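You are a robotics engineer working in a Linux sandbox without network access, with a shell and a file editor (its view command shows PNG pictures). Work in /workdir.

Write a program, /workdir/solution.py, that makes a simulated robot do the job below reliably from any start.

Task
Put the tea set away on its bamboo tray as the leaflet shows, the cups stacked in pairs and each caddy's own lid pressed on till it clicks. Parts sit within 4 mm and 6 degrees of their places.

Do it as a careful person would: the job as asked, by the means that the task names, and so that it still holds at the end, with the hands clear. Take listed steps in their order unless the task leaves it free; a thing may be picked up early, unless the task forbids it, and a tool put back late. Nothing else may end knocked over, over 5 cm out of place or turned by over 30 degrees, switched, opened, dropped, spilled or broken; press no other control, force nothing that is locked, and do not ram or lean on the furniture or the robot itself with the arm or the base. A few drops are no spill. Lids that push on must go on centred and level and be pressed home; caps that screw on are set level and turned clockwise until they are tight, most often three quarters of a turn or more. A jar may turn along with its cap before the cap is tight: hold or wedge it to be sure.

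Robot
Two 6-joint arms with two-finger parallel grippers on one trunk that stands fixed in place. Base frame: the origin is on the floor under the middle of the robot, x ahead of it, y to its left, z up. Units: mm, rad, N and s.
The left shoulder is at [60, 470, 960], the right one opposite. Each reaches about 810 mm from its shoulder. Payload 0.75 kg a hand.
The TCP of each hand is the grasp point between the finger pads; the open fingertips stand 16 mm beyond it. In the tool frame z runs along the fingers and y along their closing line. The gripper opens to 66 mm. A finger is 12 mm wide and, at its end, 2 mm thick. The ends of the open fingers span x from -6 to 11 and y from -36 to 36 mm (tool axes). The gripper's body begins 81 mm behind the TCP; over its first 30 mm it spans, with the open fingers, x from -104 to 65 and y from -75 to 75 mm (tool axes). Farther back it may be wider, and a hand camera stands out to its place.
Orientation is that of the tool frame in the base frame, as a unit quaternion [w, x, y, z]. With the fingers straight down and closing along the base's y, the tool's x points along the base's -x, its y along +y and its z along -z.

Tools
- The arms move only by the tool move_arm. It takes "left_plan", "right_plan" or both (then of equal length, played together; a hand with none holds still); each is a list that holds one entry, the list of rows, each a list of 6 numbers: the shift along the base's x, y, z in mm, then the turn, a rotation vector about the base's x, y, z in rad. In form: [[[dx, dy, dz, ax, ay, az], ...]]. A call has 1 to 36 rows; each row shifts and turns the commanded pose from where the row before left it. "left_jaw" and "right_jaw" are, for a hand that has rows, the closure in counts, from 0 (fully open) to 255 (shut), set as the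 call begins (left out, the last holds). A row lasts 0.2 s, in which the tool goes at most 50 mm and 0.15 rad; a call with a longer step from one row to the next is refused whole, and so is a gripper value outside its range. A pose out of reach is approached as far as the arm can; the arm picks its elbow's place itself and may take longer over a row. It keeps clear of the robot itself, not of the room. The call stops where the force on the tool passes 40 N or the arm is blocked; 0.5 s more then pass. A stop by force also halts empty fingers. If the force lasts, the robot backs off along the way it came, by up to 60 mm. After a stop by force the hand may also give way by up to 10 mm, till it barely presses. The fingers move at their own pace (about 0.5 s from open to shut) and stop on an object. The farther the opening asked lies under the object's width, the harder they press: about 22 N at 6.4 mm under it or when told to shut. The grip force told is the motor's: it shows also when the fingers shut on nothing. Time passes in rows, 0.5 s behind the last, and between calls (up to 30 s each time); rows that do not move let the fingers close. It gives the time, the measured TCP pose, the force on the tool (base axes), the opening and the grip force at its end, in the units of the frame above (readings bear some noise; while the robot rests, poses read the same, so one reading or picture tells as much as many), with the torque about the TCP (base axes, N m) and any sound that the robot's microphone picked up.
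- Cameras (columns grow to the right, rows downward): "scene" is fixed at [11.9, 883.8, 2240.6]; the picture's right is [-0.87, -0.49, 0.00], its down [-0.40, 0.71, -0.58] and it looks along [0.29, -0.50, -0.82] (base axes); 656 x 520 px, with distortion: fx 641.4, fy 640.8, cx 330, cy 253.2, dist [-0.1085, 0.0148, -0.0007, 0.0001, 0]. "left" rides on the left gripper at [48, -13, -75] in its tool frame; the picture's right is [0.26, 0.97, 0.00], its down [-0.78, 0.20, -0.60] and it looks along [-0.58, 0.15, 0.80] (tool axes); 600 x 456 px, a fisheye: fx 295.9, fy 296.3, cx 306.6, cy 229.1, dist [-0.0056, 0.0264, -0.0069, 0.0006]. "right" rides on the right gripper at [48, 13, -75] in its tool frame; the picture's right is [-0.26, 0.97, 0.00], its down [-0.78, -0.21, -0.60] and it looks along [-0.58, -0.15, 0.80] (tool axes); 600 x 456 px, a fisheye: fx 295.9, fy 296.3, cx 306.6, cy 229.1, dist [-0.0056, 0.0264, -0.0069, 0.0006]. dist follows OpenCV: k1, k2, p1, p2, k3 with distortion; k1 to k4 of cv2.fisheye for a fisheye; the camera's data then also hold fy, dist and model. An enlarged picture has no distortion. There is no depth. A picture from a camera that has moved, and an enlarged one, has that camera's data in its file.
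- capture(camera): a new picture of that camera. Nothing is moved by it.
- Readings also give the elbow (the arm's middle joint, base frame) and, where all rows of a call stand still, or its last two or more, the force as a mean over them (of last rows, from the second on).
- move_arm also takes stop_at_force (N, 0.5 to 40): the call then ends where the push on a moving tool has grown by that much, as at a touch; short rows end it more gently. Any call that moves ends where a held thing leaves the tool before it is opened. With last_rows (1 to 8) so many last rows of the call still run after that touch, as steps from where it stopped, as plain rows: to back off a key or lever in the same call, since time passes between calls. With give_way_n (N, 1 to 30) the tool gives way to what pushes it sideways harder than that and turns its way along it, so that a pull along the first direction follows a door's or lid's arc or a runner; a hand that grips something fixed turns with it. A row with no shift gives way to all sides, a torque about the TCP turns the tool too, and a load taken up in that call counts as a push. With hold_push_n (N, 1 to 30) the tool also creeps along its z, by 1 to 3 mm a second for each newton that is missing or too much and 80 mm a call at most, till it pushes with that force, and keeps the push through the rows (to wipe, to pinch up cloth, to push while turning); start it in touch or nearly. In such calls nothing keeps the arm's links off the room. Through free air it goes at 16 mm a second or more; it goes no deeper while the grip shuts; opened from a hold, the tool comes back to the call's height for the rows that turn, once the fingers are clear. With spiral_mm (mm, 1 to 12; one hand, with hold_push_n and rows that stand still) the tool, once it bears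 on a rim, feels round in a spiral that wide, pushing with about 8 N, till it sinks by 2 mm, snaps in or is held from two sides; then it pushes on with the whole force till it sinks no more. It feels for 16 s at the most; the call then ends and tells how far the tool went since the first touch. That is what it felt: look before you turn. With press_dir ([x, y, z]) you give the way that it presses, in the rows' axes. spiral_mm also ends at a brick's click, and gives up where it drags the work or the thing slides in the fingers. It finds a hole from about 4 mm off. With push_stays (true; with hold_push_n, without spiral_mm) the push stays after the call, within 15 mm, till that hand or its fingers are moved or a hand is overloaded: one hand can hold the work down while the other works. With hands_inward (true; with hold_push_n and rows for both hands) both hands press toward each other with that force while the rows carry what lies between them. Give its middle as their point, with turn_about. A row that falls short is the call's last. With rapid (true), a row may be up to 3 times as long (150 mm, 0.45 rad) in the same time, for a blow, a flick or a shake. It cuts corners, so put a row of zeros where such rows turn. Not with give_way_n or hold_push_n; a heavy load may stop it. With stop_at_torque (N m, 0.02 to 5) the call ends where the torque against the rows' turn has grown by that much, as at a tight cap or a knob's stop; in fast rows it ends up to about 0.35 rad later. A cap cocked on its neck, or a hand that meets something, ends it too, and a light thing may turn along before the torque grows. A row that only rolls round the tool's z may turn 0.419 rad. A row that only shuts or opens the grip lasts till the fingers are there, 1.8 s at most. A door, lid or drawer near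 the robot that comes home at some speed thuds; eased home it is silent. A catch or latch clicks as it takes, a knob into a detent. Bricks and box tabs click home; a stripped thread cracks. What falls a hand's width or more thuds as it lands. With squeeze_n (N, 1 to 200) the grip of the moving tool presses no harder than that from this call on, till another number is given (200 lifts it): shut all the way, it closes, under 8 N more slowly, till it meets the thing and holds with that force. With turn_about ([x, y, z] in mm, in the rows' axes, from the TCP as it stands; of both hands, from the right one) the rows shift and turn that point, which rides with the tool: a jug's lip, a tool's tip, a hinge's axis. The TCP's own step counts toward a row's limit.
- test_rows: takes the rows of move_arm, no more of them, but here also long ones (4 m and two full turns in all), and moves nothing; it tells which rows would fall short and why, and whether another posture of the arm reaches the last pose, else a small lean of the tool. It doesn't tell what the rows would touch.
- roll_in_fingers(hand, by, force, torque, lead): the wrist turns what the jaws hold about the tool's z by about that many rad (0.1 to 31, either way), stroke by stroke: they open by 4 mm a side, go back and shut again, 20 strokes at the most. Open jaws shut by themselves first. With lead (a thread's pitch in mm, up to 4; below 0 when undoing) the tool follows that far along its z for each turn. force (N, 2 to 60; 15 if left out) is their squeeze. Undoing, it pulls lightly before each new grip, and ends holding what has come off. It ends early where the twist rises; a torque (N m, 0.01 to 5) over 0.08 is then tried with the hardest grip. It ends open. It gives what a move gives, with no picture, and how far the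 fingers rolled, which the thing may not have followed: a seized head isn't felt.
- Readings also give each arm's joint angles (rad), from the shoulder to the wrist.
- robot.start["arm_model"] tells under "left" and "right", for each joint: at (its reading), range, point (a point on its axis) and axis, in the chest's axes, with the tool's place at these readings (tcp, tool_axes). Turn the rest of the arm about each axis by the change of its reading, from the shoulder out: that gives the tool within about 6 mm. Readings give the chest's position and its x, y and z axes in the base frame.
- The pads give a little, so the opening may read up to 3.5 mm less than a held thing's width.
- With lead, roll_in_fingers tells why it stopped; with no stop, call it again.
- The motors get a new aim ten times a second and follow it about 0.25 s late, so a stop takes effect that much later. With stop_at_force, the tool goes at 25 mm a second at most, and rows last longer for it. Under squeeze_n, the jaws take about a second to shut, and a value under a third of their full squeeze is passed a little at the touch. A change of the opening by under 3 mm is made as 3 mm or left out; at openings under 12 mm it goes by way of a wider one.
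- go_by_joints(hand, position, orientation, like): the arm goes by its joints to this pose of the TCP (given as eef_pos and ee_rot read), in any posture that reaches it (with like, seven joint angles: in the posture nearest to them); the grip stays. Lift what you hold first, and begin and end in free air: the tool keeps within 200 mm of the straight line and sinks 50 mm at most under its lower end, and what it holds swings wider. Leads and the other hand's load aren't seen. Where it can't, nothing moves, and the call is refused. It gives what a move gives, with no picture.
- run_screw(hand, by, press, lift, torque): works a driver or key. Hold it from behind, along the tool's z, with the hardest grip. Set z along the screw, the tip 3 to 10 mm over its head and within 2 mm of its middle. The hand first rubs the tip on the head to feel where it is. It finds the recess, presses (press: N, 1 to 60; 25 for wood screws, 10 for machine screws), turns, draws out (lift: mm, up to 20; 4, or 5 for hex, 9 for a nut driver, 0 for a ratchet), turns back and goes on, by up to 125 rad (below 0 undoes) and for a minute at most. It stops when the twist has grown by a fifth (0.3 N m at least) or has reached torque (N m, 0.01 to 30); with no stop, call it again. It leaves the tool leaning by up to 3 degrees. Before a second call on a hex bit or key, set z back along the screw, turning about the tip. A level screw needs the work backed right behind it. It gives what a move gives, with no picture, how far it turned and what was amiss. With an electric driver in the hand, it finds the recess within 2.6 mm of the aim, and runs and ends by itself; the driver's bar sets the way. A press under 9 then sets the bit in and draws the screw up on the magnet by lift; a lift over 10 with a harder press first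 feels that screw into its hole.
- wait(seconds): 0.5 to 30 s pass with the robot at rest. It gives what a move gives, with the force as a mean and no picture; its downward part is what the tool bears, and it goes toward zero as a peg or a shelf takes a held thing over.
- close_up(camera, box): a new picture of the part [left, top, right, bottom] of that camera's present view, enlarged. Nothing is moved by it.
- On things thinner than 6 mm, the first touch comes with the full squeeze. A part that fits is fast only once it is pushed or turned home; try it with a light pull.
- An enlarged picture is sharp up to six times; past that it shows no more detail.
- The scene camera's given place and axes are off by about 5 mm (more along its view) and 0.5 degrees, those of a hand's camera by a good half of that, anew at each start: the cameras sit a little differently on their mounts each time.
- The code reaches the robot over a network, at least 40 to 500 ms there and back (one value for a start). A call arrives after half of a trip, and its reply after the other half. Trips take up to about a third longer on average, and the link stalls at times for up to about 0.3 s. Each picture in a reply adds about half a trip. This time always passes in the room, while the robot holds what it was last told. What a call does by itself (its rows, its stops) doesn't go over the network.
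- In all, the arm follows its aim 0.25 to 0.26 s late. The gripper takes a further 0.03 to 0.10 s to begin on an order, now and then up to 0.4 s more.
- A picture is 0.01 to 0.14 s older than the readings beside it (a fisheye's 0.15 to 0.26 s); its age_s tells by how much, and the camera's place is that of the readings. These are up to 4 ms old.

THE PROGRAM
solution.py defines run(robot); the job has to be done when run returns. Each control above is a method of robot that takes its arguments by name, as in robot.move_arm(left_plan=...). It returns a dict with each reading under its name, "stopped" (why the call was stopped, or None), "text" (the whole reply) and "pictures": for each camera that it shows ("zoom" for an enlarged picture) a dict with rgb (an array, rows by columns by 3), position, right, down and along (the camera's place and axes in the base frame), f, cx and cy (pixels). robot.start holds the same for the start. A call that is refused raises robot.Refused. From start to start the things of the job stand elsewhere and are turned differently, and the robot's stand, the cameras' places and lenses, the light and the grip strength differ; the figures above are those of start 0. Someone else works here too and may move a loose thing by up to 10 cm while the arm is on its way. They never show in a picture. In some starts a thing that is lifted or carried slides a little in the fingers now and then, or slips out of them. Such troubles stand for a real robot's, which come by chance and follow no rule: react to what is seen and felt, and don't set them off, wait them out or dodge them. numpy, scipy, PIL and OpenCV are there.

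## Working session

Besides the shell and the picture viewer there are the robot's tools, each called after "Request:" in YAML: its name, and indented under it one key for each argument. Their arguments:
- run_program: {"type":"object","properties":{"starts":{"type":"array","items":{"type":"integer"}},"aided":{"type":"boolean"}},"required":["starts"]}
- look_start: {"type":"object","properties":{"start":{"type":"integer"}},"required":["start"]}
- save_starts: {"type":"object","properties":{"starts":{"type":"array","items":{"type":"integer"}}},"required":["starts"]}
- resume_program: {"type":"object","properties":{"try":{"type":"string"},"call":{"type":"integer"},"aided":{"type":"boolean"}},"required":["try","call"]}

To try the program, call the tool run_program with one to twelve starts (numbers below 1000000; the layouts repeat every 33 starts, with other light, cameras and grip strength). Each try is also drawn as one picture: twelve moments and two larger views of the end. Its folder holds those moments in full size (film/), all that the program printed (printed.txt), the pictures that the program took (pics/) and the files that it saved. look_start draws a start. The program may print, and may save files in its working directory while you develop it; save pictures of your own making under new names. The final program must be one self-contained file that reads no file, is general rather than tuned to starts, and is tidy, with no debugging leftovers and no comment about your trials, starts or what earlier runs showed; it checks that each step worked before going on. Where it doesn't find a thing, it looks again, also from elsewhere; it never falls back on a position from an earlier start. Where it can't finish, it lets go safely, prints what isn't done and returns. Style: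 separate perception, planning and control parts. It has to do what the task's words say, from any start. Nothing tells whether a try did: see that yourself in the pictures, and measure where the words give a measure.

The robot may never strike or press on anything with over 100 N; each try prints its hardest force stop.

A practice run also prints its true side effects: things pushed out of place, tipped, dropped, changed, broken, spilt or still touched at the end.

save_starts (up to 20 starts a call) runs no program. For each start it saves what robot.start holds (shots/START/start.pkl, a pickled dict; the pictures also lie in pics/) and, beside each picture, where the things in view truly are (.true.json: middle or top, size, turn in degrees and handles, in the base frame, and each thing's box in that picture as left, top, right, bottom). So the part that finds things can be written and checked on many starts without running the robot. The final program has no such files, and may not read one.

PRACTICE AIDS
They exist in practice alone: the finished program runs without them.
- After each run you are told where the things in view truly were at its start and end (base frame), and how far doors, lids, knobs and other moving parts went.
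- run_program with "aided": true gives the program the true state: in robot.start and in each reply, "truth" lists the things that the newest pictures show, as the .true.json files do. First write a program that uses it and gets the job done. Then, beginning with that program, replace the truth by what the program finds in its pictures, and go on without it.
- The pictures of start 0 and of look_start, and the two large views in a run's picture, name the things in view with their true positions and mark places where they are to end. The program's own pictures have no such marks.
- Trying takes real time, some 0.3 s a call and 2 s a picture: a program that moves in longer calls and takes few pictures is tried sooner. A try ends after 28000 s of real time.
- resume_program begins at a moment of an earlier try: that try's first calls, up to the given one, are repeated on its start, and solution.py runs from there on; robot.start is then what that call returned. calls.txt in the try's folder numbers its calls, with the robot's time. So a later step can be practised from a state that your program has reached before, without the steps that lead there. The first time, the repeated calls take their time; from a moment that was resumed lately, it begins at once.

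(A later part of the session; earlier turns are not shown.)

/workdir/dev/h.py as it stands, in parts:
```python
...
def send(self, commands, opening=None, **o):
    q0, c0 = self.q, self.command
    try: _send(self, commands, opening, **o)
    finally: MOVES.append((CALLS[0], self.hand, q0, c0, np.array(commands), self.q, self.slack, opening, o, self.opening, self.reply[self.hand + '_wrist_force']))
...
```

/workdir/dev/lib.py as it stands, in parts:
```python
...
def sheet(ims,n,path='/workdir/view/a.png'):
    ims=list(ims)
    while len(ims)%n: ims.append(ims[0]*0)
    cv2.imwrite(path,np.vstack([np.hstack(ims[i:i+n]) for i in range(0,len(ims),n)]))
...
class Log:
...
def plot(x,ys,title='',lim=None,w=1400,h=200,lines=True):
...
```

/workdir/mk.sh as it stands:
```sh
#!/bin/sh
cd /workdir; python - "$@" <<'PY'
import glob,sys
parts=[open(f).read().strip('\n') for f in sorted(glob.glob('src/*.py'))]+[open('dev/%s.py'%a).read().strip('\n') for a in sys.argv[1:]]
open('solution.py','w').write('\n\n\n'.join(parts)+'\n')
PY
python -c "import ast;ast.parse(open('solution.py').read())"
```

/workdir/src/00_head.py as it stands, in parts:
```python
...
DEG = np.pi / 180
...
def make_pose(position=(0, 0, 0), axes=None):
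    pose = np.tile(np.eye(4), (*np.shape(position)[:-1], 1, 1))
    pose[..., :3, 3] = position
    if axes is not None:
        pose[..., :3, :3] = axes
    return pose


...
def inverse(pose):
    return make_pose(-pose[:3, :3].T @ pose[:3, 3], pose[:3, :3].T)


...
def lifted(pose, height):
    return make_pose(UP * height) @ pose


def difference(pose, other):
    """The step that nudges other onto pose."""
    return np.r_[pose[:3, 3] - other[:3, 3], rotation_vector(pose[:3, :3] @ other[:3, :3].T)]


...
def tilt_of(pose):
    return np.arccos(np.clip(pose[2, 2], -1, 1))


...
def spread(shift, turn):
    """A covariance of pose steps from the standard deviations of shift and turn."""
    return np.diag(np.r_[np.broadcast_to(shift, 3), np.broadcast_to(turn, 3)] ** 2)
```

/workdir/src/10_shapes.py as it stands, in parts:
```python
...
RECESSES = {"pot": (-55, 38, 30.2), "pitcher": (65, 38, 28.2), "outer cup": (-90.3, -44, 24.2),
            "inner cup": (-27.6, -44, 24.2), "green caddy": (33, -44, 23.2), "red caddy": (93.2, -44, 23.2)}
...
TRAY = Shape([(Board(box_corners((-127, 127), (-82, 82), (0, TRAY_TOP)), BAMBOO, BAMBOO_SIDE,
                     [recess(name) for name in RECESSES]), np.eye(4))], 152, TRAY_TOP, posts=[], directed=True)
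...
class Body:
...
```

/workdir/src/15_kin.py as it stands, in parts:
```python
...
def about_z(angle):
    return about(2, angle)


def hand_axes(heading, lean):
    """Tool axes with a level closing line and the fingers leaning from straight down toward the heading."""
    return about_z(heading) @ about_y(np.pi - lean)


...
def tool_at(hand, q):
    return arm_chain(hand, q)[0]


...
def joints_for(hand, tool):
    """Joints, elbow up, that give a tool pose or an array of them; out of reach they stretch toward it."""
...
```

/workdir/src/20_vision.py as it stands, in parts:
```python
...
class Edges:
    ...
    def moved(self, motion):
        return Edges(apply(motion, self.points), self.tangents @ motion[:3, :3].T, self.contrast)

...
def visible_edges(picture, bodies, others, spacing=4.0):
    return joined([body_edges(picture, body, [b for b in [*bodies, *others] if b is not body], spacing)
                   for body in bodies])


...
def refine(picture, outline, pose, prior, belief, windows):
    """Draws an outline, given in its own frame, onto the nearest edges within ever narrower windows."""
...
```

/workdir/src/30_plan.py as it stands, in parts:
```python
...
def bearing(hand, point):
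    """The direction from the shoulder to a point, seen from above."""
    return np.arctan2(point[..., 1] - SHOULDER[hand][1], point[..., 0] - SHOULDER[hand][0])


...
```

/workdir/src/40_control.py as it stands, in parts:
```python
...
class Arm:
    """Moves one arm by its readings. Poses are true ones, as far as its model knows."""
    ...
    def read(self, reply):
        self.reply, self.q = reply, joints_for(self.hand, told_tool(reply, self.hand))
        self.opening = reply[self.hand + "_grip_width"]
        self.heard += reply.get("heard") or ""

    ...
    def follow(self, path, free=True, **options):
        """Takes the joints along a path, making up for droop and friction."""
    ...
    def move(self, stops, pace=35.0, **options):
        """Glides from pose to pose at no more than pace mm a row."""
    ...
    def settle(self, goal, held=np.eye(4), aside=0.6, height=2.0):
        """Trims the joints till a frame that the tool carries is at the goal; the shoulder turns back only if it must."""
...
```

View /workdir/view/a.png

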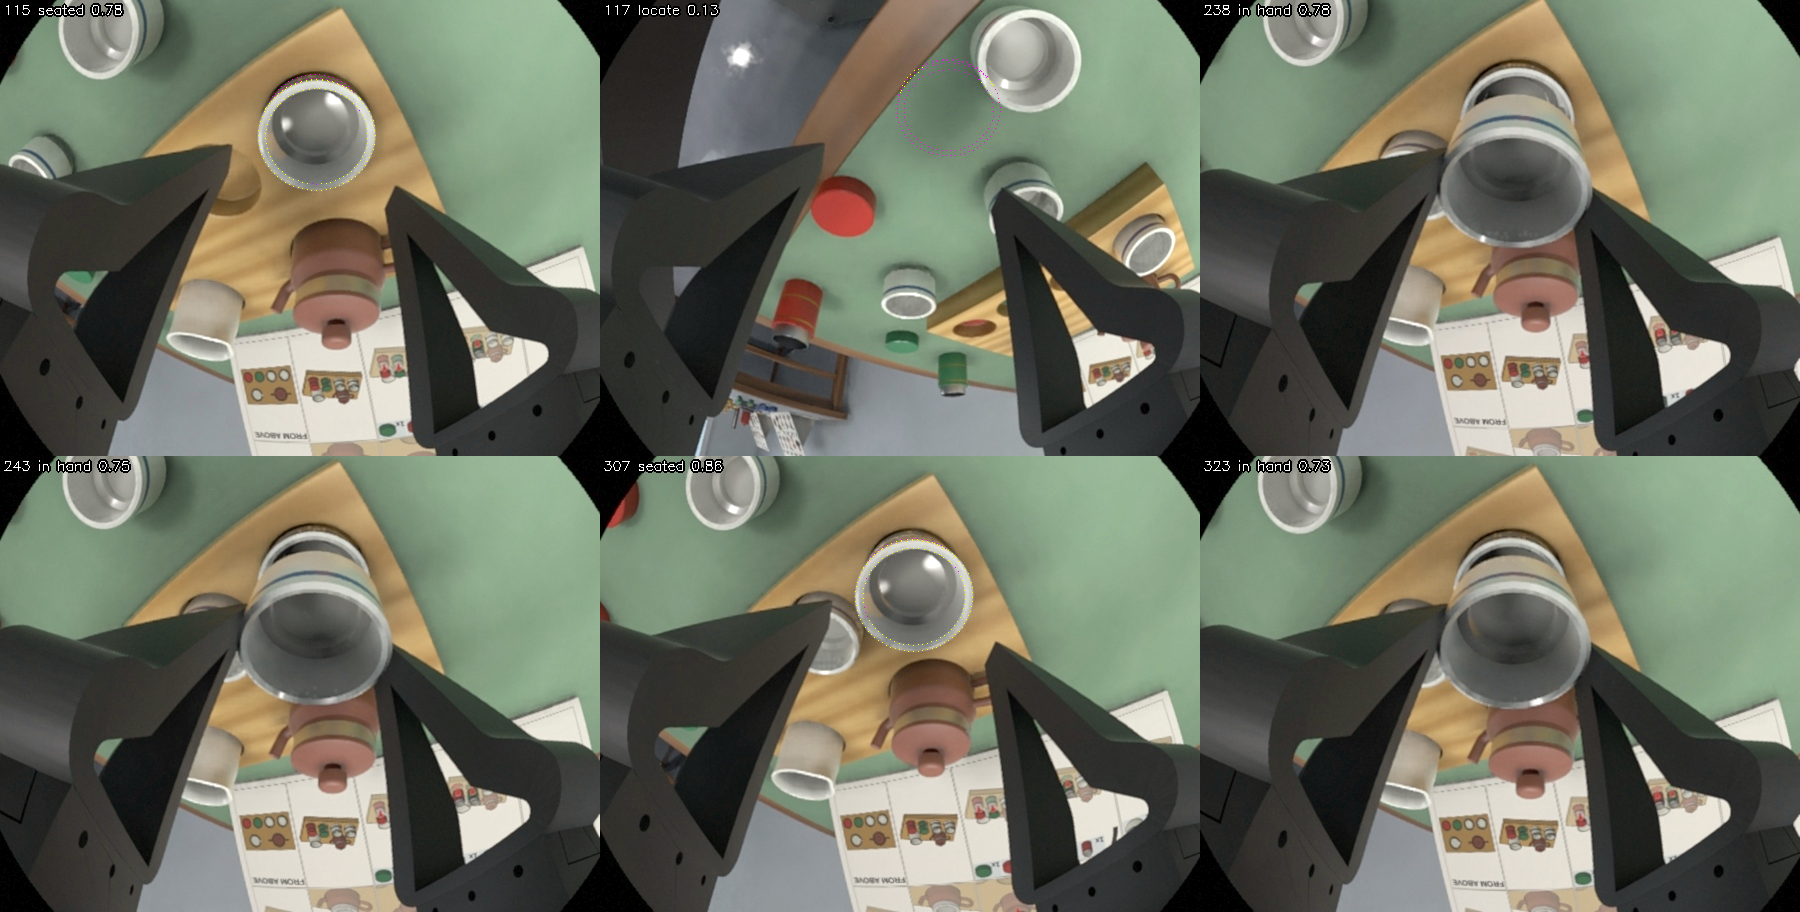

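```bash
cd /workdir && cat > dev/t49.py <<'E'
exec(open('/workdir/dev/lib.py').read())
np.set_printoptions(precision=1,suppress=True,linewidth=200)
rows=[]
for d in sorted(sum((glob.glob('/workdir/runs/%s_*/log.pkl'%r) for r in sys.argv[1:]),[])):
    L=Log(d.split('/')[-2]); log=L.log
    if 'start115' in d: log=log[:118]
    for i,(tag,n,v) in enumerate(log):
        if tag=='plan': name=v[0]; T=v[1]; att=0
        if tag=='entered':
            hand=v[0][1]; q=v[0][2]; att+=1
            b=q[0]; R=about_z(-b)
            hov=log[i-1][2][1] if log[i-1][0]=='hover' else log[i-2][2][1]
            ok=v[1][2]<-2.5
            low=R@log[i+1][2][1][:3] if log[i+1][0]=='lowered' else np.full(3,np.nan)
            rot=np.full(3,np.nan)
            for t2,_,v2 in log[i+1:i+8]:
                if t2=='seated': break
                if t2=='in hand': rot=R@v2[4][3:]/DEG; break
            lean=np.arctan2(-T['grasp'][2,0],-T['grasp'][2,2])/DEG
            ax=R@tool_at(hand,q)[:3,1]; head=np.arctan2(-ax[0],ax[1])/DEG
            rows.append((name.split()[-1] if 'top' not in name and name!='pot lid' else name[-7:],d.split('/')[-2][-3:],att,lean,head,q[2]-.196,R@hov[:3],R@v[1][:3],low,rot,ok))
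import collections
by=collections.defaultdict(list)
for r in rows: by[r[0]].append(r)
for k,rs in by.items():
    ok=[r for r in rs if r[-1]]; f=[r for r in rs if r[2]==1]
    print(k,len(rs),'ok %.2f first %.2f'%(len(ok)/len(rs),np.mean([r[-1] for r in f])),'entered ok',np.mean([r[7] for r in ok],0),np.std([r[7] for r in ok],0),'low',np.nanmean([r[8] for r in ok],0),np.nanstd([r[8] for r in ok],0))
    for r in rs:
        if not r[-1] or np.isfinite(r[9][0]): print('    ',r[1],r[2],'lean %d head %d bend %.2f'%r[3:6],'hov',r[6],'ent',r[7],'rot',r[9][:2],'' if not r[-1] else 'stuck %.1f'%r[8][2])
E
python dev/t49.py 018 019
```

```text
pot 18 ok 1.00 first 1.00 entered ok [-0.2 -0.  -5.9] [0.6 0.4 1.1] low [ 0.5 -0.   0.8] [1.1 0.6 1. ]
pitcher 18 ok 1.00 first 1.00 entered ok [ 0.  -0.1 -5.8] [0.5 0.4 1. ] low [ 0.5 -0.   1.3] [1.  0.6 1.1]
     102 1 lean 25 head 26 bend 0.49 hov [-0.3  0.6 -0.4] ent [ 0.7 -0.3 -7.3] rot [-0.1  0.1] stuck 1.9
infuser 21 ok 0.90 first 0.88 entered ok [ 0.4 -0.1 -4.6] [0.6 0.5 1.4] low [0.5 0.2 1.6] [0.6 0.5 0.7]
     108 1 lean 35 head -1 bend 0.45 hov [ 0.5 -0.2  0.5] ent [ 0.8  0.3 -2.5] rot [0. 0.] 
     112 1 lean 29 head 1 bend 0.60 hov [0.3 0.1 0.9] ent [ 1.8 -0.4 -2.5] rot [0. 0.] 
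     117 1 lean 20 head -4 bend 0.61 hov [ 0.4 -0.2  1. ] ent [ 0.9  0.  -4.2] rot [-0.   0.1] stuck 2.7
     118 1 lean 9 head -2 bend 0.77 hov [-0.2  0.4 -1.2] ent [ 0.8 -0.3 -4.1] rot [0.  0.2] stuck 1.5
pot lid 19 ok 0.89 first 0.88 entered ok [ 0.3  0.1 -5. ] [0.7 0.5 1.3] low [0.5 0.1 0.4] [0.6 0.4 0.8]
     114 1 lean 35 head 0 bend 0.50 hov [-0.3  0.4 -0.2] ent [ 0.9  0.3 -2.3] rot [0.1 0. ] 
     117 1 lean 20 head -5 bend 0.62 hov [-0.2 -0.4 -0.7] ent [ 2.3  0.1 -1.2] rot [ 0.  -0.5] 
cup 65 ok 0.49 first 0.59 entered ok [-0.2  0.1 -5.5] [0.6 0.6 1.2] low [0.2 0.1 1.4] [0.6 0.4 1.1]
     101 1 lean 9 head 0 bend 0.91 hov [0.1 0.1 1. ] ent [ 2.4 -0.3 -0.4] rot [-0. -0.] 
     101 1 lean 15 head 0 bend 0.62 hov [ 0.4 -0.2  0.5] ent [ 1.5 -0.  -1.3] rot [-0.  -0.4] 
     101 2 lean 15 head -1 bend 0.59 hov [-0.4  0.5 -0.8] ent [ 1.3  0.2 -0.8] rot [-0.  -0.4] 
     101 3 lean 15 head 0 bend 0.59 hov [ 0.5 -0.4 -0.7] ent [ 2.1 -0.2 -1.1] rot [-0.  -0.1] 
     103 1 lean 31 head -3 bend 0.59 hov [0.3 0.5 0.8] ent [2.8 1.4 0. ] rot [0.1 0. ] 
     103 2 lean 31 head -3 bend 0.59 hov [-0.   0.4  0.2] ent [ 2.9  0.8 -0.4] rot [0. 0.] 
     103 3 lean 31 head -3 bend 0.59 hov [-0.  -0.5  1.2] ent [ 3.3 -1.  -0.3] rot [-0.  -0.4] 
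     105 1 lean 20 head 0 bend 0.98 hov [0.5 0.3 0.1] ent [ 1.   0.6 -0.9] rot [-0.  -0.2] 
     105 2 lean 20 head 0 bend 0.97 hov [-0.3 -0.3  1.1] ent [ 1.4  0.9 -1.4] rot [-0.1 -0.1] 
     105 3 lean 20 head 0 bend 0.97 hov [ 0.2  0.5 -0.3] ent [ 2.4  1.  -0.8] rot [-0. -0.] 
     111 1 lean 9 head 0 bend 0.68 hov [0.5 0.2 0.2] ent [ 1.5  0.3 -0.1] rot [ 0.  -0.1] 
     111 2 lean 9 head 0 bend 0.68 hov [ 0.1  0.1 -0.2] ent [ 0.5 -0.1 -0.8] rot [ 0.  -0.3] 
     111 3 lean 9 head 0 bend 0.65 hov [-0.1 -0.7  0.3] ent [ 1.3  0.3 -0.2] rot [-0.  -0.3] 
     111 4 lean 9 head 0 bend 0.65 hov [ 0.5  0.1 -0.5] ent [ 1.  -0.  -0.9] rot [-0.  0.] 
     111 5 lean 9 head 0 bend 0.64 hov [-0.6  0.2 -0.9] ent [ 2.9  0.5 -0.1] rot [ 0.1 -0.3] 
     113 1 lean 9 head 0 bend 0.89 hov [ 0.4 -0.3  0. ] ent [ 3.3 -0.4 -0.2] rot [-0.  -0.2] 
     114 1 lean 15 head -1 bend 0.71 hov [0.3 0.1 0.3] ent [4.2 0.7 1.3] rot [-0.  -0.3] 
     114 2 lean 15 head -1 bend 0.69 hov [0.5 0.  0.2] ent [2.  0.7 0.3] rot [0.  0.1] 
     114 3 lean 15 head -1 bend 0.67 hov [ 0.4 -0.5  1.9] ent [4.1 0.3 0.8] rot [-0.2 -0.3] 
     114 1 lean 9 head -3 bend 0.66 hov [ 0.8 -0.2  0.2] ent [4.  0.2 0.2] rot [-0.1 -0.1] 
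     115 1 lean 9 head 1 bend 0.71 hov [-0.3 -0.1 -1.3] ent [ 0.9 -0.2 -0.7] rot [ 0.1 -2.4] 
     116 1 lean 9 head 6 bend 0.84 hov [ 0.2 -0.1 -0.3] ent [ 1.2 -1.3 -0.9] rot [ 0.  -0.1] 
     117 1 lean 0 head -1 bend 0.76 hov [ 0.1 -0.   0.9] ent [-0.6  1.3 -2.5] rot [ 0.8 -9.9] 
     117 2 lean 0 head 0 bend 0.30 hov [ 0.2 -0.   0. ] ent [ 1.7 -0.7  0.6] rot [ 0.1 -1.7] 
     118 1 lean 0 head 0 bend 1.15 hov [-0.1  0.4 -0.7] ent [ 1.4  0.1 -0.3] rot [-0.1 -2.5] 
     118 1 lean 0 head -1 bend 0.83 hov [-0.3  0.2  1.2] ent [ 1.3 -0.2 -0.7] rot [ 0.  -0.6] 
     118 2 lean 0 head -1 bend 0.81 hov [-0.2  0.2  0.3] ent [ 0.3  0.4 -1.4] rot [-0.1  0.1] 
     118 3 lean 0 head -1 bend 0.81 hov [-0.6 -0.7 -0.6] ent [ 0.3  0.6 -1. ] rot [ 0.2 -0. ] 
     118 4 lean 0 head -1 bend 0.83 hov [ 1.4 -0.9  1.8] ent [ 2.1 -0.2 -1. ] rot [-0.1 -0.1] 
     118 5 lean 0 head -1 bend 0.80 hov [-0.1  0.1  0.5] ent [ 2.6 -0.1 -0.2] rot [ 0.1 -0.1] 
     120 1 lean 9 head -1 bend 0.80 hov [ 0.1 -0.4  0.8] ent [ 1.2  0.3 -1.5] rot [-0.9 -5.6] 
     120 2 lean 9 head 0 bend 0.61 hov [0.  0.5 0.8] ent [ 0.4  0.5 -1.4] rot [-0.2 -1.7] 
     120 3 lean 9 head 0 bend 0.53 hov [ 0.3  0.5 -0.2] ent [ 1.   0.7 -2. ] rot [ 0.2 -5.8] 
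top cup 31 ok 0.97 first 0.97 entered ok [ 0.3  0.1 -5.2] [0.8 0.4 0.9] low [0.3 0.1 0.9] [0.8 0.4 0.7]
     113 1 lean 9 head 0 bend 0.89 hov [-0.1  0.1 -0.8] ent [ 3.5  1.  -0.5] rot [ 0.2 -0.5] 
caddy 48 ok 0.69 first 0.70 entered ok [ 0.  -0.1 -5.1] [0.8 0.6 1.5] low [0.6 0.2 2.4] [0.8 0.7 3.8]
     100 1 lean 0 head 26 bend 0.88 hov [0.3 0.1 1.4] ent [ 0.4 -0.9 -1.8] rot [ 0.5 -2.2] 
     100 2 lean 0 head 25 bend 0.83 hov [ 0.5 -0.3 -0.1] ent [-0.  -0.5 -2.2] rot [-0.1 -0.1] 
     100 1 lean 0 head 30 bend 1.20 hov [0.5 0.5 0.9] ent [-0.7  0.4 -1.8] rot [ 1.6 -2.3] 
     100 2 lean 0 head 29 bend 1.15 hov [ 0.6  0.3 -0.7] ent [ 0.8 -0.1 -1.6] rot [ 0.8 -3.5] 
     102 1 lean 15 head 8 bend 0.59 hov [ 0.4  0.6 -0.3] ent [ 1.6  0.5 -1.8] rot [-0.1  0. ] 
     108 1 lean 0 head 28 bend 0.97 hov [0.3 0.2 0.4] ent [ 1.8  0.1 -1.9] rot [ 1.2 -1.4] 
     108 2 lean 0 head 28 bend 0.94 hov [-0.1  0.3 -1.8] ent [ 1.   0.  -2.4] rot [ 0.9 -1.7] 
     111 1 lean 0 head -6 bend 1.09 hov [0.2 0.  0.4] ent [-0.1  0.4 -1.9] rot [ 0.6 -2.4] 
     111 1 lean 0 head 18 bend 0.91 hov [-0.5  0.1 -0.4] ent [-0.2  0.6 -3.1] rot [ 1.7 -2.8] stuck 12.9
     113 1 lean 0 head -4 bend 1.21 hov [ 0.2 -0.1  1.2] ent [ 1.  -0.7 -1.7] rot [ 0.5 -2.7] 
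     114 1 lean 0 head 36 bend 1.00 hov [ 0.5 -0.   0.4] ent [-0.3  1.2 -2.7] rot [ 0.  -1.2] stuck 13.0
     114 2 lean 0 head 36 bend 0.96 hov [ 0.3 -0.7 -0.8] ent [ 3.1  0.  -1.2] rot [-0.7 -0.7] 
     116 1 lean 0 head 18 bend 0.99 hov [0.4 0.2 1.2] ent [-0.1 -0.2 -2.1] rot [-0.3 -0.5] 
     116 2 lean 0 head 18 bend 0.98 hov [ 0.2  0.4 -0. ] ent [ 1.1  0.  -1.5] rot [-0.  -0.5] 
     116 3 lean 0 head 18 bend 0.96 hov [-0.6  0.2 -0.9] ent [ 2.8  0.5 -1.5] rot [ 0.1 -0.6] 
     117 1 lean 0 head 28 bend 1.12 hov [-0.4  0.4  0.1] ent [ 1.3  0.9 -2.1] rot [-0.6 -0.1] 
     118 1 lean 25 head 31 bend 0.45 hov [1.5 0.1 3.9] ent [ 1.9  1.5 -1.5] rot [0.1 0.1] 
     118 2 lean 25 head 31 bend 0.46 hov [0.2 0.3 0.1] ent [-0.6  0.2 -5.6] rot [ 0.1 -0.2] stuck 0.9
lid 49 ok 0.65 first 0.73 entered ok [ 0.2 -0.1 -5.4] [0.7 0.5 1.1] low [ 0.7 -0.1  1.4] [0.6 0.3 0.6]
     101 1 lean 29 head 4 bend 0.67 hov [0.  0.1 0.1] ent [ 2.3 -0.2 -1.7] rot [0.  0.2] 
     105 1 lean 9 head -1 bend 0.82 hov [ 0.6 -0.3  1. ] ent [ 3.6 -1.  -0.5] rot [0.6 3.7] 
     108 1 lean 9 head 0 bend 0.88 hov [-0.4  0.1  0.6] ent [ 2.4  0.1 -0.5] rot [0.  3.4] 
     113 1 lean 0 head -7 bend 0.84 hov [-0.1  0.3  1.8] ent [ 2.9  0.7 -1.6] rot [-0.1  2.7] 
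     117 1 lean 0 head 4 bend 1.07 hov [ 0.3  0.2 -0.8] ent [ 2.7 -0.8 -0.9] rot [-0.   0.1] 
     117 2 lean 0 head 4 bend 1.08 hov [-0.1 -0.5  0.4] ent [ 1.3 -0.3 -0.9] rot [ 0.  -0.2] 
     117 3 lean 0 head 4 bend 1.08 hov [-0.1  0.3 -1.6] ent [ 0.2  0.3 -0.9] rot [ 0.1 -0.4] 
     117 4 lean 0 head 4 bend 1.07 hov [ 0.5  0.  -0.5] ent [ 1.2 -0.1 -1.3] rot [ 0.1 -0. ] 
     117 5 lean 0 head 4 bend 1.07 hov [0.1 0.2 0.3] ent [ 2.  -0.5 -1.1] rot [-0.1 -0.3] 
     117 6 lean 0 head 4 bend 1.06 hov [ 0.2  0.4 -0.4] ent [ 1.  -0.5 -1.1] rot [-0. -0.] 
     117 7 lean 0 head 4 bend 1.07 hov [-0.6 -0.1 -1.5] ent [ 0.6 -0.  -0.7] rot [0.  0.1] 
     117 8 lean 0 head 4 bend 1.06 hov [-0.1 -0.6 -0.5] ent [ 1.1 -0.7 -1.3] rot [nan nan] 
     118 1 lean 9 head 3 bend 0.74 hov [ 0.3 -0.4  0.6] ent [ 1.3 -0.4 -0.7] rot [-0.2  3.1] 
     118 1 lean 15 head 1 bend 0.68 hov [ 0.4 -0.4  1.4] ent [ 2.2 -0.4 -0.8] rot [0.1 3.3] 
     119 1 lean 0 head -2 bend 0.93 hov [ 0.2 -0.1 -0.1] ent [ 2.6 -0.4 -1.5] rot [0.3 4.8] 
     120 1 lean 15 head -1 bend 0.74 hov [-0.2 -0.1  0.4] ent [ 3.  -0.3 -0.4] rot [0.1 2.7] 
     120 2 lean 15 head -2 bend 0.82 hov [-0.3 -0.5  0.7] ent [ 2.9  0.9 -0.5] rot [-0.1  3. ] 
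```

```bash
cd /workdir && cat > dev/t50.py <<'E'
exec(open('/workdir/dev/lib.py').read())
np.set_printoptions(precision=1,suppress=True,linewidth=200)
def local(pic,tray,name,others):
    x,y,r=RECESSES[name]; pose=tray
    cov=spread((1.5,1.5,0.01),1e-4); belief=np.linalg.inv(cov)
    e=visible_edges(pic,[Body(TRAY,tray)],others,2.5).moved(inverse(tray))
    e=e[(np.hypot(*(e.points[:,:2]-(x,y)).T)<r+2)&(e.points[:,2]>20)]
    if len(e)<8: return None
    f=refine(pic,e,tray,tray,belief,(4,3,2))
    return f
ims=[]
for d in sorted(sum((glob.glob('/workdir/runs/%s_*/log.pkl'%r) for r in sys.argv[2:]),[])):
    L=Log(d.split('/')[-2]); log=L.log
    if 'start115' in d: log=log[:118]
    for i,(tag,n,v) in enumerate(log):
        if tag=='plan': name=v[0]; att=0
        if tag=='tray': it=i
        if tag=='entered' and name in RECESSES and sys.argv[1] in name:
            att+=1; hand=v[0][1]; R=about_z(-v[0][2][0])
            pic,bodies,others,fit,_=L[it]
            f=local(pic,bodies[0].pose,name,bodies[1:]+others)
            hov=log[i-1][2][1]
            print(d.split('/')[-2][-3:],it,name,hand,att,'OK  ' if v[1][2]<-2.5 else 'fail','hov',(R@hov[:3])[:2],'ent',R@v[1][:3],'local',None if f is None else (R@difference(f.pose,bodies[0].pose)[:3])[:2],f and (round(f.support,2),f.count),'tilt %.1f'%(tilt_of(others[-1].pose)/DEG))
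E
python dev/t50.py cup 018 019
```

```text
100 79 outer cup left 1 OK   hov [-0.2 -0.2] ent [ 0.4  0.6 -6.3] local [-0.7  0.4] (np.float64(0.85), 46) tilt 0.3
100 95 inner cup right 1 OK   hov [ 0.  -0.4] ent [ 0.4  1.  -5.2] local [-0.   0.4] (np.float64(0.86), 61) tilt 0.2
101 81 outer cup left 1 fail hov [0.1 0.1] ent [ 2.4 -0.3 -0.4] local [-0.1 -0.9] (np.float64(0.81), 47) tilt 0.4
101 85 outer cup left 2 OK   hov [-0.5 -0.3] ent [-0.4 -1.1 -5.8] local [-0.3 -0.7] (np.float64(0.88), 52) tilt 1.0
101 101 inner cup right 1 fail hov [ 0.4 -0.2] ent [ 1.5 -0.  -1.3] local [-0.1  0.2] (np.float64(0.8), 55) tilt 0.2
101 105 inner cup right 2 fail hov [-0.4  0.5] ent [ 1.3  0.2 -0.8] local [0.  0.2] (np.float64(0.76), 55) tilt 0.3
101 109 inner cup right 3 fail hov [ 0.5 -0.4] ent [ 2.1 -0.2 -1.1] local [-0.   0.5] (np.float64(0.74), 53) tilt 0.2
101 113 inner cup right 4 OK   hov [-0.3 -0.1] ent [-0.3 -0.2 -5.5] local [-0.   0.3] (np.float64(0.76), 55) tilt 0.1
102 107 outer cup left 1 OK   hov [-0.4 -0.2] ent [ 0.4  0.6 -5.5] local [-0.4  0.6] (np.float64(0.7), 47) tilt 0.2
102 123 inner cup left 1 OK   hov [-0.2 -0.1] ent [ 0.5  0.3 -5.3] local [-0.9  0. ] (np.float64(0.81), 54) tilt 0.2
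103 81 outer cup right 1 OK   hov [-0.  -0.4] ent [-0.3 -0.2 -5.3] local [-0.7 -0.3] (np.float64(0.88), 52) tilt 0.2
103 97 inner cup right 1 fail hov [0.3 0.5] ent [2.8 1.4 0. ] local [-1.  -0.2] (np.float64(0.83), 70) tilt 0.2
103 101 inner cup right 2 fail hov [-0.   0.4] ent [ 2.9  0.8 -0.4] local [-1.  -0.2] (np.float64(0.86), 74) tilt 0.3
103 105 inner cup right 3 fail hov [-0.  -0.5] ent [ 3.3 -1.  -0.3] local [-1.  -0.2] (np.float64(0.83), 81) tilt 0.4
103 109 inner cup right 4 OK   hov [0.3 0.4] ent [-0.4 -0.1 -6.8] local [-1.  -0.3] (np.float64(0.86), 74) tilt 0.1
105 103 outer cup left 1 OK   hov [-0.3  0.3] ent [-1.6  0.7 -6.4] local [-0.6  0.7] (np.float64(0.79), 48) tilt 0.1
105 119 inner cup left 1 fail hov [0.5 0.3] ent [ 1.   0.6 -0.9] local [-0.6  0.4] (np.float64(0.83), 57) tilt 0.4
105 123 inner cup left 2 fail hov [-0.3 -0.3] ent [ 1.4  0.9 -1.4] local [-0.6  0.5] (np.float64(0.76), 55) tilt 0.3
105 127 inner cup left 3 fail hov [0.2 0.5] ent [ 2.4  1.  -0.8] local [-0.6  0.4] (np.float64(0.84), 56) tilt 0.2
105 131 inner cup left 4 OK   hov [ 0.4 -0.2] ent [-0.4  1.4 -6.4] local [-0.6  0.5] (np.float64(0.76), 58) tilt 0.0
108 126 outer cup left 1 OK   hov [-0.3  0.5] ent [-0.9  0.2 -6.9] local [-0.6  0.5] (np.float64(0.87), 46) tilt 0.1
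108 142 inner cup right 1 OK   hov [ 0.  -0.1] ent [ 0.5 -0.1 -4.9] local [0.  0.4] (np.float64(0.81), 59) tilt 0.2
110 90 outer cup left 1 OK   hov [-0.3 -0. ] ent [-1.3  0.3 -6.5] local [-0.8  0.8] (np.float64(0.77), 46) tilt 0.2
110 106 inner cup left 1 OK   hov [ 0.6 -0.1] ent [ 0.8  0.5 -3.2] local [-0.7  0.2] (np.float64(0.85), 54) tilt 0.4
111 113 outer cup left 1 fail hov [0.5 0.2] ent [ 1.5  0.3 -0.1] local [-0.7  0.4] (np.float64(0.8), 46) tilt 0.4
111 117 outer cup left 2 fail hov [0.1 0.1] ent [ 0.5 -0.1 -0.8] local [-0.6  0.4] (np.float64(0.83), 48) tilt 0.0
111 121 outer cup left 3 fail hov [-0.1 -0.7] ent [ 1.3  0.3 -0.2] local [-0.7  0.5] (np.float64(0.91), 46) tilt 0.3
111 125 outer cup left 4 fail hov [0.5 0.1] ent [ 1.  -0.  -0.9] local [-0.1  1.5] (np.float64(0.83), 48) tilt 0.6
111 129 outer cup left 5 fail hov [-0.6  0.2] ent [ 2.9  0.5 -0.1] local [-0.1  1.7] (np.float64(0.84), 48) tilt 0.3
111 133 outer cup left 6 OK   hov [ 0.4 -0.4] ent [ 0.3 -0.3 -4.8] local [-0.2  1.6] (np.float64(0.86), 50) tilt 0.6
111 149 inner cup right 1 OK   hov [-0.2 -0.2] ent [-0.8  0.  -5.5] local [-0.   0.5] (np.float64(0.78), 58) tilt 0.8
112 95 outer cup right 1 OK   hov [0.3 0.3] ent [-0.1 -1.2 -3. ] local [-0.  -0.4] (np.float64(0.88), 76) tilt 0.5
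113 90 outer cup left 1 fail hov [ 0.4 -0.3] ent [ 3.3 -0.4 -0.2] local [-1.   0.5] (np.float64(0.81), 48) tilt 0.3
113 94 outer cup left 2 OK   hov [0.  0.4] ent [-0.   0.6 -6.4] local [-1.   0.5] (np.float64(0.89), 47) tilt 0.3
113 110 inner cup right 1 OK   hov [-0.2 -0.2] ent [-0.2 -0.5 -5.9] local [-0.1  0.4] (np.float64(0.73), 60) tilt 0.2
114 98 outer cup left 1 fail hov [0.3 0.1] ent [4.2 0.7 1.3] local [-0.6  0.6] (np.float64(0.85), 48) tilt 0.2
114 102 outer cup left 2 fail hov [0.5 0. ] ent [2.  0.7 0.3] local [-0.6  0.5] (np.float64(0.8), 46) tilt 0.1
114 106 outer cup left 3 fail hov [ 0.4 -0.5] ent [4.1 0.3 0.8] local [-0.7  0.6] (np.float64(0.84), 49) tilt 0.2
114 110 outer cup left 4 OK   hov [ 0.1 -0. ] ent [ 0.   0.8 -6.6] local [-0.6  0.5] (np.float64(0.84), 49) tilt 0.5
114 126 inner cup right 1 fail hov [ 0.8 -0.2] ent [4.  0.2 0.2] local [0.  0.6] (np.float64(0.71), 58) tilt 0.3
114 130 inner cup right 2 OK   hov [0.5 0.1] ent [-0.8  0.6 -7.4] local [0.  0.6] (np.float64(0.68), 60) tilt 0.1
115 103 outer cup left 1 fail hov [-0.3 -0.1] ent [ 0.9 -0.2 -0.7] local [-0.7  0.6] (np.float64(0.81), 47) tilt 0.3
115 107 outer cup left 2 OK   hov [ 0.4 -0.2] ent [-0.8 -0.1 -4.5] local [-0.6  0.5] (np.float64(0.66), 47) tilt 2.6
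116 82 outer cup left 1 OK   hov [-0.1 -0.2] ent [-0.5 -0.2 -5.8] local [-0.7  0.6] (np.float64(0.77), 44) tilt 0.0
116 98 inner cup left 1 fail hov [ 0.2 -0.1] ent [ 1.2 -1.3 -0.9] local [-0.8 -0.4] (np.float64(0.79), 54) tilt 0.1
116 102 inner cup left 2 OK   hov [-0.3  0.2] ent [-0.6 -0.7 -6.8] local [-0.8 -0.5] (np.float64(0.84), 52) tilt 0.6
117 120 outer cup left 1 fail hov [ 0.1 -0. ] ent [-0.6  1.3 -2.5] local [-0.9  0.8] (np.float64(0.85), 46) tilt 0.2
117 124 outer cup left 2 fail hov [ 0.2 -0. ] ent [ 1.7 -0.7  0.6] local [-0.8  0.7] (np.float64(0.76), 42) tilt 10.3
117 151 outer cup left 1 OK   hov [ 0.5 -0.1] ent [ 0.1 -0.1 -6.2] local [-0.4  0.4] (np.float64(0.85), 47) tilt 0.4
117 167 inner cup right 1 OK   hov [-0.2  0. ] ent [-0.3 -0.3 -5.6] local [-0.1  0.3] (np.float64(0.8), 61) tilt 0.2
118 85 outer cup left 1 fail hov [-0.1  0.4] ent [ 1.4  0.1 -0.3] local [-0.6  0.5] (np.float64(0.7), 44) tilt 0.2
118 89 outer cup left 2 OK   hov [0.  0.2] ent [ 1.4  0.2 -3.1] local [-0.3  0.9] (np.float64(0.61), 46) tilt 2.7
118 105 inner cup left 1 fail hov [-0.3  0.2] ent [ 1.3 -0.2 -0.7] local [-0.9 -0.1] (np.float64(0.69), 51) tilt 0.1
118 109 inner cup left 2 fail hov [-0.2  0.2] ent [ 0.3  0.4 -1.4] local [-0.9 -0.1] (np.float64(0.76), 49) tilt 0.3
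118 113 inner cup left 3 fail hov [-0.6 -0.7] ent [ 0.3  0.6 -1. ] local [-0.9 -0.1] (np.float64(0.84), 45) tilt 0.6
118 117 inner cup left 4 fail hov [ 1.4 -0.9] ent [ 2.1 -0.2 -1. ] local [-1.  0.] (np.float64(0.76), 49) tilt 0.4
118 121 inner cup left 5 fail hov [-0.1  0.1] ent [ 2.6 -0.1 -0.2] local [-0.9 -0.1] (np.float64(0.8), 46) tilt 0.3
118 125 inner cup left 6 OK   hov [-0.2 -0.7] ent [-0.4 -0.3 -5.4] local [-0.9 -0.1] (np.float64(0.81), 48) tilt 0.6
119 90 outer cup left 1 OK   hov [ 0.4 -0.2] ent [ 0.   0.5 -3.9] local [-0.6  0.6] (np.float64(0.62), 45) tilt 0.2
119 106 inner cup right 1 OK   hov [-0.7  0.1] ent [-0.1  0.1 -6.6] local [-0.1  0.4] (np.float64(0.66), 60) tilt 0.2
120 96 outer cup left 1 OK   hov [ 0.4 -0.4] ent [-0.   0.8 -4.9] local [-0.4  0.8] (np.float64(0.71), 46) tilt 0.0
120 112 inner cup left 1 fail hov [ 0.1 -0.4] ent [ 1.2  0.3 -1.5] local [-0.7  0.3] (np.float64(0.84), 56) tilt 0.1
120 116 inner cup left 2 fail hov [0.  0.5] ent [ 0.4  0.5 -1.4] local [-0.7  0.3] (np.float64(0.79), 56) tilt 5.1
120 120 inner cup left 3 fail hov [0.3 0.5] ent [ 1.   0.7 -2. ] local [-0.8  0.4] (np.float64(0.76), 55) tilt 1.3
120 148 inner cup left 1 OK   hov [ 0.3 -0.1] ent [ 0.3  0.9 -3.5] local [-0.7  0.4] (np.float64(0.78), 58) tilt 0.3
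```

```bash
cd /workdir && cat > dev/x9.py <<'E'
def run(robot):
    import pickle
    out = []
    arm = Arm(robot, "left")
    def rec(tag):
        r = arm.reply; out.append((tag, arm.q.copy(), np.array(r["left_joint angles"]), arm.command.copy(), r["left_eef_pos"], r["left_ee_rot"]))
    for spot, lean in (((472, 30, 900), 10), ((560, -40, 900), 35)):
        b = bearing("left", np.array(spot, float))
        goal = make_pose(spot, hand_axes(b, lean * DEG))
        arm.move([lifted(goal, 30), goal], 30)
        radial = np.array([np.cos(b), np.sin(b), 0])
        for step, n in ((0.3, 30), (-0.3, 30)):
            for k in range(n):
                arm.send([joints_for("left", make_pose(radial * step) @ tool_at("left", arm.command))]); rec("radial")
        for k in range(12):
            arm.move([lifted(goal, 14)], 5, free=False)
            arm.move([lifted(goal, 4)], 6)
            arm.settle(lifted(goal, 3), aside=0.5, height=1.5); rec("hover")
            if k % 2:
                arm.move([lifted(goal, -6)], 3, free=False); rec("straight")
            else:
                arm.follow([arm.q + np.array([0, 0.003 * j, 0, 0, 0, 0]) for j in range(1, 6)], free=False); rec("shoulder")
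    pickle.dump(out, open("out.pkl", "wb"))
E
./mk.sh x9
```

```text
(no output)
```

Request:
run_program:
  starts: [115,118]

```text
start 115: the program ran to its end; ended at 374 s after 293 calls; force stops 0; side effects: none; picture: runs/020_start115/film.png
truly, at the start (base frame, mm): bamboo tea tray middle [513.0, -67.0, 753.0], turned -88.0 degrees; small clay pot middle [620.0, 273.0, 765.0], turned 98.0 degrees; steel infuser middle [438.0, 236.0, 759.0], turned -6.0 degrees; clay pot lid middle [436.0, 165.0, 753.0], turned 83.0 degrees; small pitcher middle [332.0, 194.0, 771.0], turned -143.0 degrees; tasting cup middle [326.0, 72.0, 756.0], turned -16.0 degrees; tasting cup middle [370.0, -29.0, 756.0], turned -77.0 degrees; tasting cup middle [283.0, -23.0, 756.0], turned -19.0 degrees; tasting cup middle [382.0, -158.0, 756.0], turned -68.0 degrees; green caddy middle [569.0, -289.0, 771.0], turned -158.0 degrees; red caddy middle [315.0, -255.0, 771.0], turned -69.0 degrees; green caddy lid middle [463.0, -276.0, 748.0], turned 160.0 degrees; red caddy lid middle [291.0, -116.0, 748.0], turned 75.0 degrees; battery candle middle [388.0, 365.0, 775.0], turned -90.0 degrees
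truly, at the end (base frame, mm): bamboo tea tray middle [513.0, -67.0, 753.0], turned -88.0 degrees; small clay pot middle [620.0, 273.0, 765.0], turned 98.0 degrees; steel infuser middle [438.0, 236.0, 759.0], turned -6.0 degrees; clay pot lid middle [436.0, 165.0, 753.0], turned 83.0 degrees; small pitcher middle [332.0, 194.0, 771.0], turned -143.0 degrees; tasting cup middle [326.0, 72.0, 756.0], turned -16.0 degrees; tasting cup middle [370.0, -29.0, 756.0], turned -77.0 degrees; tasting cup middle [283.0, -23.0, 756.0], turned -19.0 degrees; tasting cup middle [382.0, -158.0, 756.0], turned -68.0 degrees; green caddy middle [569.0, -289.0, 771.0], turned -158.0 degrees; red caddy middle [315.0, -255.0, 771.0], turned -69.0 degrees; green caddy lid middle [463.0, -276.0, 748.0], turned 160.0 degrees; red caddy lid middle [291.0, -116.0, 748.0], turned 75.0 degrees; leaflet middle [772.0, -23.0, 873.0], turned -95.0 degrees

start 118: the program ran to its end; ended at 330 s after 269 calls; force stops 0; side effects: none; picture: runs/020_start118/film.png
truly, at the start (base frame, mm): bamboo tea tray middle [521.0, 82.0, 753.0], turned -84.0 degrees; small clay pot middle [575.0, 296.0, 765.0], turned -56.0 degrees; steel infuser middle [370.0, 170.0, 759.0], turned -42.0 degrees; clay pot lid middle [324.0, 462.0, 753.0], turned -100.0 degrees; small pitcher middle [413.0, 306.0, 771.0], turned 114.0 degrees; tasting cup middle [533.0, 411.0, 756.0], turned -153.0 degrees; tasting cup middle [360.0, 58.0, 756.0], turned -105.0 degrees; tasting cup middle [288.0, -30.0, 756.0], turned -93.0 degrees; tasting cup middle [623.0, -98.0, 756.0], turned -175.0 degrees; green caddy middle [323.0, -194.0, 771.0], turned 174.0 degrees; red caddy middle [430.0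, -127.0, 771.0], turned 21.0 degrees; green caddy lid middle [373.0, -16.0, 748.0], turned -16.0 degrees; red caddy lid middle [526.0, -156.0, 748.0], turned -128.0 degrees; battery candle middle [388.0, 515.0, 775.0], turned -90.0 degrees
truly, at the end (base frame, mm): bamboo tea tray middle [521.0, 82.0, 753.0], turned -84.0 degrees; small clay pot middle [575.0, 296.0, 765.0], turned -56.0 degrees; steel infuser middle [370.0, 170.0, 759.0], turned -42.0 degrees; clay pot lid middle [324.0, 462.0, 753.0], turned -100.0 degrees; small pitcher middle [413.0, 306.0, 771.0], turned 114.0 degrees; tasting cup middle [533.0, 411.0, 756.0], turned -153.0 degrees; tasting cup middle [360.0, 58.0, 756.0], turned -105.0 degrees; tasting cup middle [288.0, -30.0, 756.0], turned -93.0 degrees; tasting cup middle [623.0, -98.0, 756.0], turned -175.0 degrees; green caddy middle [323.0, -194.0, 771.0], turned 174.0 degrees; red caddy middle [430.0, -127.0, 771.0], turned 21.0 degrees; green caddy lid middle [373.0, -16.0, 748.0], turned -16.0 degrees; red caddy lid middle [526.0, -156.0, 748.0], turned -128.0 degrees; leaflet middle [774.0, 64.0, 873.0], turned -87.0 degrees
```

```bash
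cd /workdir && ./mk.sh h; cat > dev/t51.py <<'E'
exec(open('/workdir/dev/lib.py').read())
np.set_printoptions(precision=1,suppress=True,linewidth=200)
ims=[]
for s in (115,118):
    O=pickle.load(open('/workdir/runs/020_start%d/out.pkl'%s,'rb'))
    print(O[5][2],O[5][4],O[5][5])
    Rr=[o for o in O if o[0]=='radial']
    for part in (Rr[:60],Rr[60:]):
        q=np.array([o[1] for o in part]); j=np.array([o[2] for o in part]); c=np.array([o[3] for o in part])
        ims.append(np.hstack([plot(np.arange(60),np.c_[c[:,a]-c[0,a],q[:,a]-q[0,a],sg*(j[:,b]-j[0,b])]*1e3,'joint %d cmd b, from pose g, reading r'%a,w=520,h=240) for a,b,sg in ((1,1,1),(2,3,1),(4,5,1))]))
    for a,b in zip(O,O[1:]):
        if b[0] in('straight','shoulder'):
            R=about_z(-a[1][0]); d=R@(tool_at('left',b[1])[:3,3]-tool_at('left',a[1])[:3,3])
            print(s,b[0],d,'dq',(b[1]-a[1])[[0,1,2,4]]*1e3,'dj',(b[2]-a[2])[[0,1,3,5]]*1e3,'dc',(b[3]-a[3])[[0,1,2,4]]*1e3)
sheet(ims,1)
E
python dev/t51.py
```

```text
[ 0.8  0.9  0.   0.7 -0.   1.4  0. ] [474.0, 29.3, 901.0] [0.082, 0.396, 0.914, -0.035]
115 shoulder [-1.3  0.2 -9.3] dq [-0.8  9.4 11.8 -8.8] dj [ 0. 14.  3. -3.] dc [-0.4 44.9  3.3 -3.8]
115 straight [ -0.2  -0.9 -10.8] dq [ -1.4   3.9  28.4 -30.5] dj [  2.   0.  33. -35.] dc [ -5.1  20.   24.7 -27.2]
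115 shoulder [-0.6  0.3 -8.5] dq [ 0.3  9.5  9.3 -9.8] dj [ 0. 11.  9. -9.] dc [ 0.2 23.  -1.6  1.2]
115 straight [ 0.6  1.2 -7. ] dq [  1.5   0.7  22.4 -26.9] dj [ -2.   0.  23. -28.] dc [  0.1  27.8  28.6 -30.7]
115 shoulder [ 0.2 -1.1 -5.3] dq [-2.1  7.7  2.5 -5.8] dj [ 2.  7.  4. -7.] dc [ 0.9 15.7  0.1 -0. ]
115 straight [-0.6  1.3 -9.4] dq [  3.7   4.4  22.5 -22.1] dj [ -4.   2.  26. -26.] dc [  5.7  33.4  19.4 -23. ]
115 shoulder [-1.1  0.2 -7.2] dq [-0.7  9.8  4.1 -1.5] dj [ 2.  9.  5. -5.] dc [ 0.4 17.6 -0.5 -0.2]
115 straight [-0.8  0.8 -8.7] dq [ 2.   9.6  9.6 -9.2] dj [-2. 11. 10. -9.] dc [ -0.3   9.9  19.3 -16.2]
115 shoulder [-0.1  1.9 -8.4] dq [  3.1   6.6  15.  -17.1] dj [ -4.   8.   8. -13.] dc [ 0.2 42.9 -0.6  1.9]
115 straight [ -1.    0.7 -11.6] dq [ -0.2   4.2  30.  -28.3] dj [  0.   7.  25. -24.] dc [ -2.6  36.   16.5 -19.7]
115 shoulder [ -1.   -0.4 -11.6] dq [ -0.9  13.   12.6 -12.2] dj [ 0. 14. 10. -9.] dc [ 0.5 17.4  0.5 -0.5]
115 straight [ -0.6  -0.2 -12.9] dq [ -0.   -1.5  46.  -45.2] dj [  0.   1.  40. -41.] dc [  3.1  20.5  26.3 -28.5]
115 shoulder [ -1.7   0.8 -11. ] dq [-0.   7.2 15.5 -5.1] dj [ 0.  9. 14. -5.] dc [ 0.2 44.3 -0.8  0.8]
115 straight [ -2.1  -0.  -16.4] dq [ 0.1 24.1 -3.6  6.5] dj [ 0.  9. 26. -9.] dc [  0.6  41.5 -61.1  42.3]
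115 shoulder [-0.4  0.6 -6.6] dq [ 0.4  3.9 11.5 -8. ] dj [  0.   2.  15. -11.] dc [ 0.  31.7  6.4 -2.2]
115 straight [-1.9 -0.8 -8.5] dq [-0.1  2.4 17.1 -2.1] dj [  0.  -9.  40. -14.] dc [  3.1  42.5 -69.3  43. ]
115 shoulder [ -0.7  -0.9 -10.7] dq [ 0.3 12.5  5.6 -4.4] dj [  0.  24. -16.   7.] dc [ 0.3 41.9 -6.2  3.1]
115 straight [ -2.5   0.3 -17.3] dq [  1.4 -18.3  84.3 -38.7] dj [ -2.  -6.  57. -24.] dc [ 0.9 42.1 -1.6 10.9]
115 shoulder [ -1.7  -1.  -19.6] dq [ -2.8 -38.8 136.7 -79.8] dj [  2. -21. 101. -60.] dc [  0.4  20.6 -11.6   7.3]
115 straight [-1.1  1.2 -8.6] dq [   4.8   81.7 -147.    98.1] dj [  -5.   82. -148.   98.] dc [   7.8  147.8 -216.7  137.1]
115 shoulder [-1.2  0.4 -6.2] dq [  1.  -19.2  55.5 -25.9] dj [ -2. -21.  60. -26.] dc [ -0.2  42.8 -21.8  15.6]
115 straight [-1.  -0.6 -3.6] dq [ -1.3  31.5 -55.3  34.1] dj [  2.  31. -55.  31.] dc [  2.5  24.1 -33.2  22.6]
115 shoulder [ -3.5  -0.2 -27.5] dq [  0.1 -11.5 101.6 -54.2] dj [  0. -11. 100. -53.] dc [-0.1 18.1 -8.2  4.1]
115 straight [ -3.2  -0.8 -13.4] dq [  -3.    83.9 -140.6  102.3] dj [   2.   82. -140.  101.] dc [  -1.   120.8 -208.2  139. ]
[ 0.8  0.9  0.   0.7  0.   1.4 -0. ] [472.7, 28.7, 904.4] [0.082, 0.397, 0.913, -0.038]
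118 shoulder [-1.3  0.7 -9.1] dq [ 1.2 12.9  4.2 -1.8] dj [ 0. 12.  5. -1.] dc [ 0.  42.9  0.8  0.5]
118 straight [-0.2  0.6 -8.7] dq [  0.4   1.5  26.1 -26.9] dj [  0.   0.  30. -29.] dc [ -6.3  24.6  27.4 -29.8]
118 shoulder [-0.1 -0.6 -9.9] dq [ -2.6  26.4 -19.3  12.5] dj [ 3. 22. -9.  7.] dc [ 0.6 41.8  1.2  0.3]
118 straight [  0.2   0.6 -12.2] dq [  0.3  -2.5  46.1 -49. ] dj [  0.  -4.  47. -51.] dc [  2.  -11.7  53.6 -50.1]
118 shoulder [ -0.8   1.  -12. ] dq [ 1.2 17.7  4.6 -6.3] dj [-2. 21.  1. -1.] dc [-0.3 45.1 -0.4  0.4]
118 straight [-0.9  0.7 -7.6] dq [ -1.1   2.6  19.8 -17.3] dj [  0.  -2.  28. -24.] dc [ -0.4  -2.3  32.  -32.2]
118 shoulder [ 0.3 -0.1 -3.7] dq [-0.3  8.3 -4.   0.1] dj [ 0.  7.  0. -4.] dc [-0.8 14.4  5.1 -2.3]
118 straight [-0.2  0.6 -9.3] dq [  2.2  10.2  10.9 -13.6] dj [  0.  10.  11. -14.] dc [  1.9  32.2  29.1 -30.7]
118 shoulder [ -1.1  -0.3 -10.8] dq [-0.2 16.7  2.3 -1.9] dj [ 2. 16.  6. -3.] dc [ 0.4 46.1 -3.   2.9]
118 straight [ 0.9 -1.  -8.9] dq [ -0.4   5.6  19.3 -26.4] dj [  0.   4.  24. -32.] dc [  0.3  30.1  27.5 -29.7]
118 shoulder [-1.3 -0.5 -9.2] dq [ 0.6 13.2  4.  -1.6] dj [ 0. 16.  0.  3.] dc [-0.2 44.   2.2 -0.4]
118 straight [ -0.8  -0.2 -12. ] dq [ -0.7   0.9  38.  -36.3] dj [  2.  -2.  40. -37.] dc [ -0.4  14.8  28.6 -30.8]
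118 shoulder [ -1.3  -0.3 -10.1] dq [-0.8 13.8 -0.1  2.5] dj [ 0. 10.  5. -1.] dc [ 0.1 14.6  5.8 -3.6]
118 straight [ -3.3   1.4 -13.7] dq [ 0.8 15.8  2.5 12.3] dj [ -2.  -8.  52. -12.] dc [-0.5 15.  -3.9 14. ]
118 shoulder [ -3.6   0.  -30.4] dq [ -0.1 -16.3 120.6 -67.8] dj [  0. -18. 122. -68.] dc [ 0.  18.  -6.8  3.7]
118 straight [ -2.8  -1.2 -29. ] dq [-1.9 44.5 -8.7  7.5] dj [  2.  49. -19.  16.] dc [  -0.1  102.9 -118.2   71.6]
118 shoulder [ -1.2   1.6 -13.9] dq [ 1.3 13.6 12.5 -8.4] dj [ -2.   5.  28. -17.] dc [ 0.3 43.   9.6 -6.8]
118 straight [ -3.5  -0.1 -28.1] dq [  0.5  21.7  35.4 -17.5] dj [ 0. 33. 12. -2.] dc [   2.    93.6 -107.1   69.8]
118 shoulder [ -2.6  -0.2 -27.1] dq [ -0.4 -18.5 116.3 -66. ] dj [  0. -21. 120. -70.] dc [ 0.1 17.6 -8.1  6.2]
118 straight [-2.1 -0.7 -9.9] dq [ -2.3  44.  -65.9  50.9] dj [  4.  47. -68.  50.] dc [  -0.6   93.8 -169.8  108.4]
118 shoulder [-0.1  0.2 -4.7] dq [  0.   16.2 -19.6  10.9] dj [  0.  20. -30.  17.] dc [-0.2 36.  12.1 -6.1]
118 straight [-1.1 -0.5 -6.3] dq [-2.2  4.1  8.6 -1.3] dj [ 0. -1. 17. -7.] dc [ -0.8  44.5 -64.9  44.5]
118 shoulder [ -0.4   0.8 -11.2] dq [  2.1   4.1  25.  -18.3] dj [ -2. -12.  61. -38.] dc [ -0.8 -16.5  60.7 -33.2]
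118 straight [-2.6  1.3 -7.3] dq [ 2.  -0.  16.6  4.1] dj [ -2. -17.  55. -16.] dc [ -0.1  16.6 -11.6  11.4]
```

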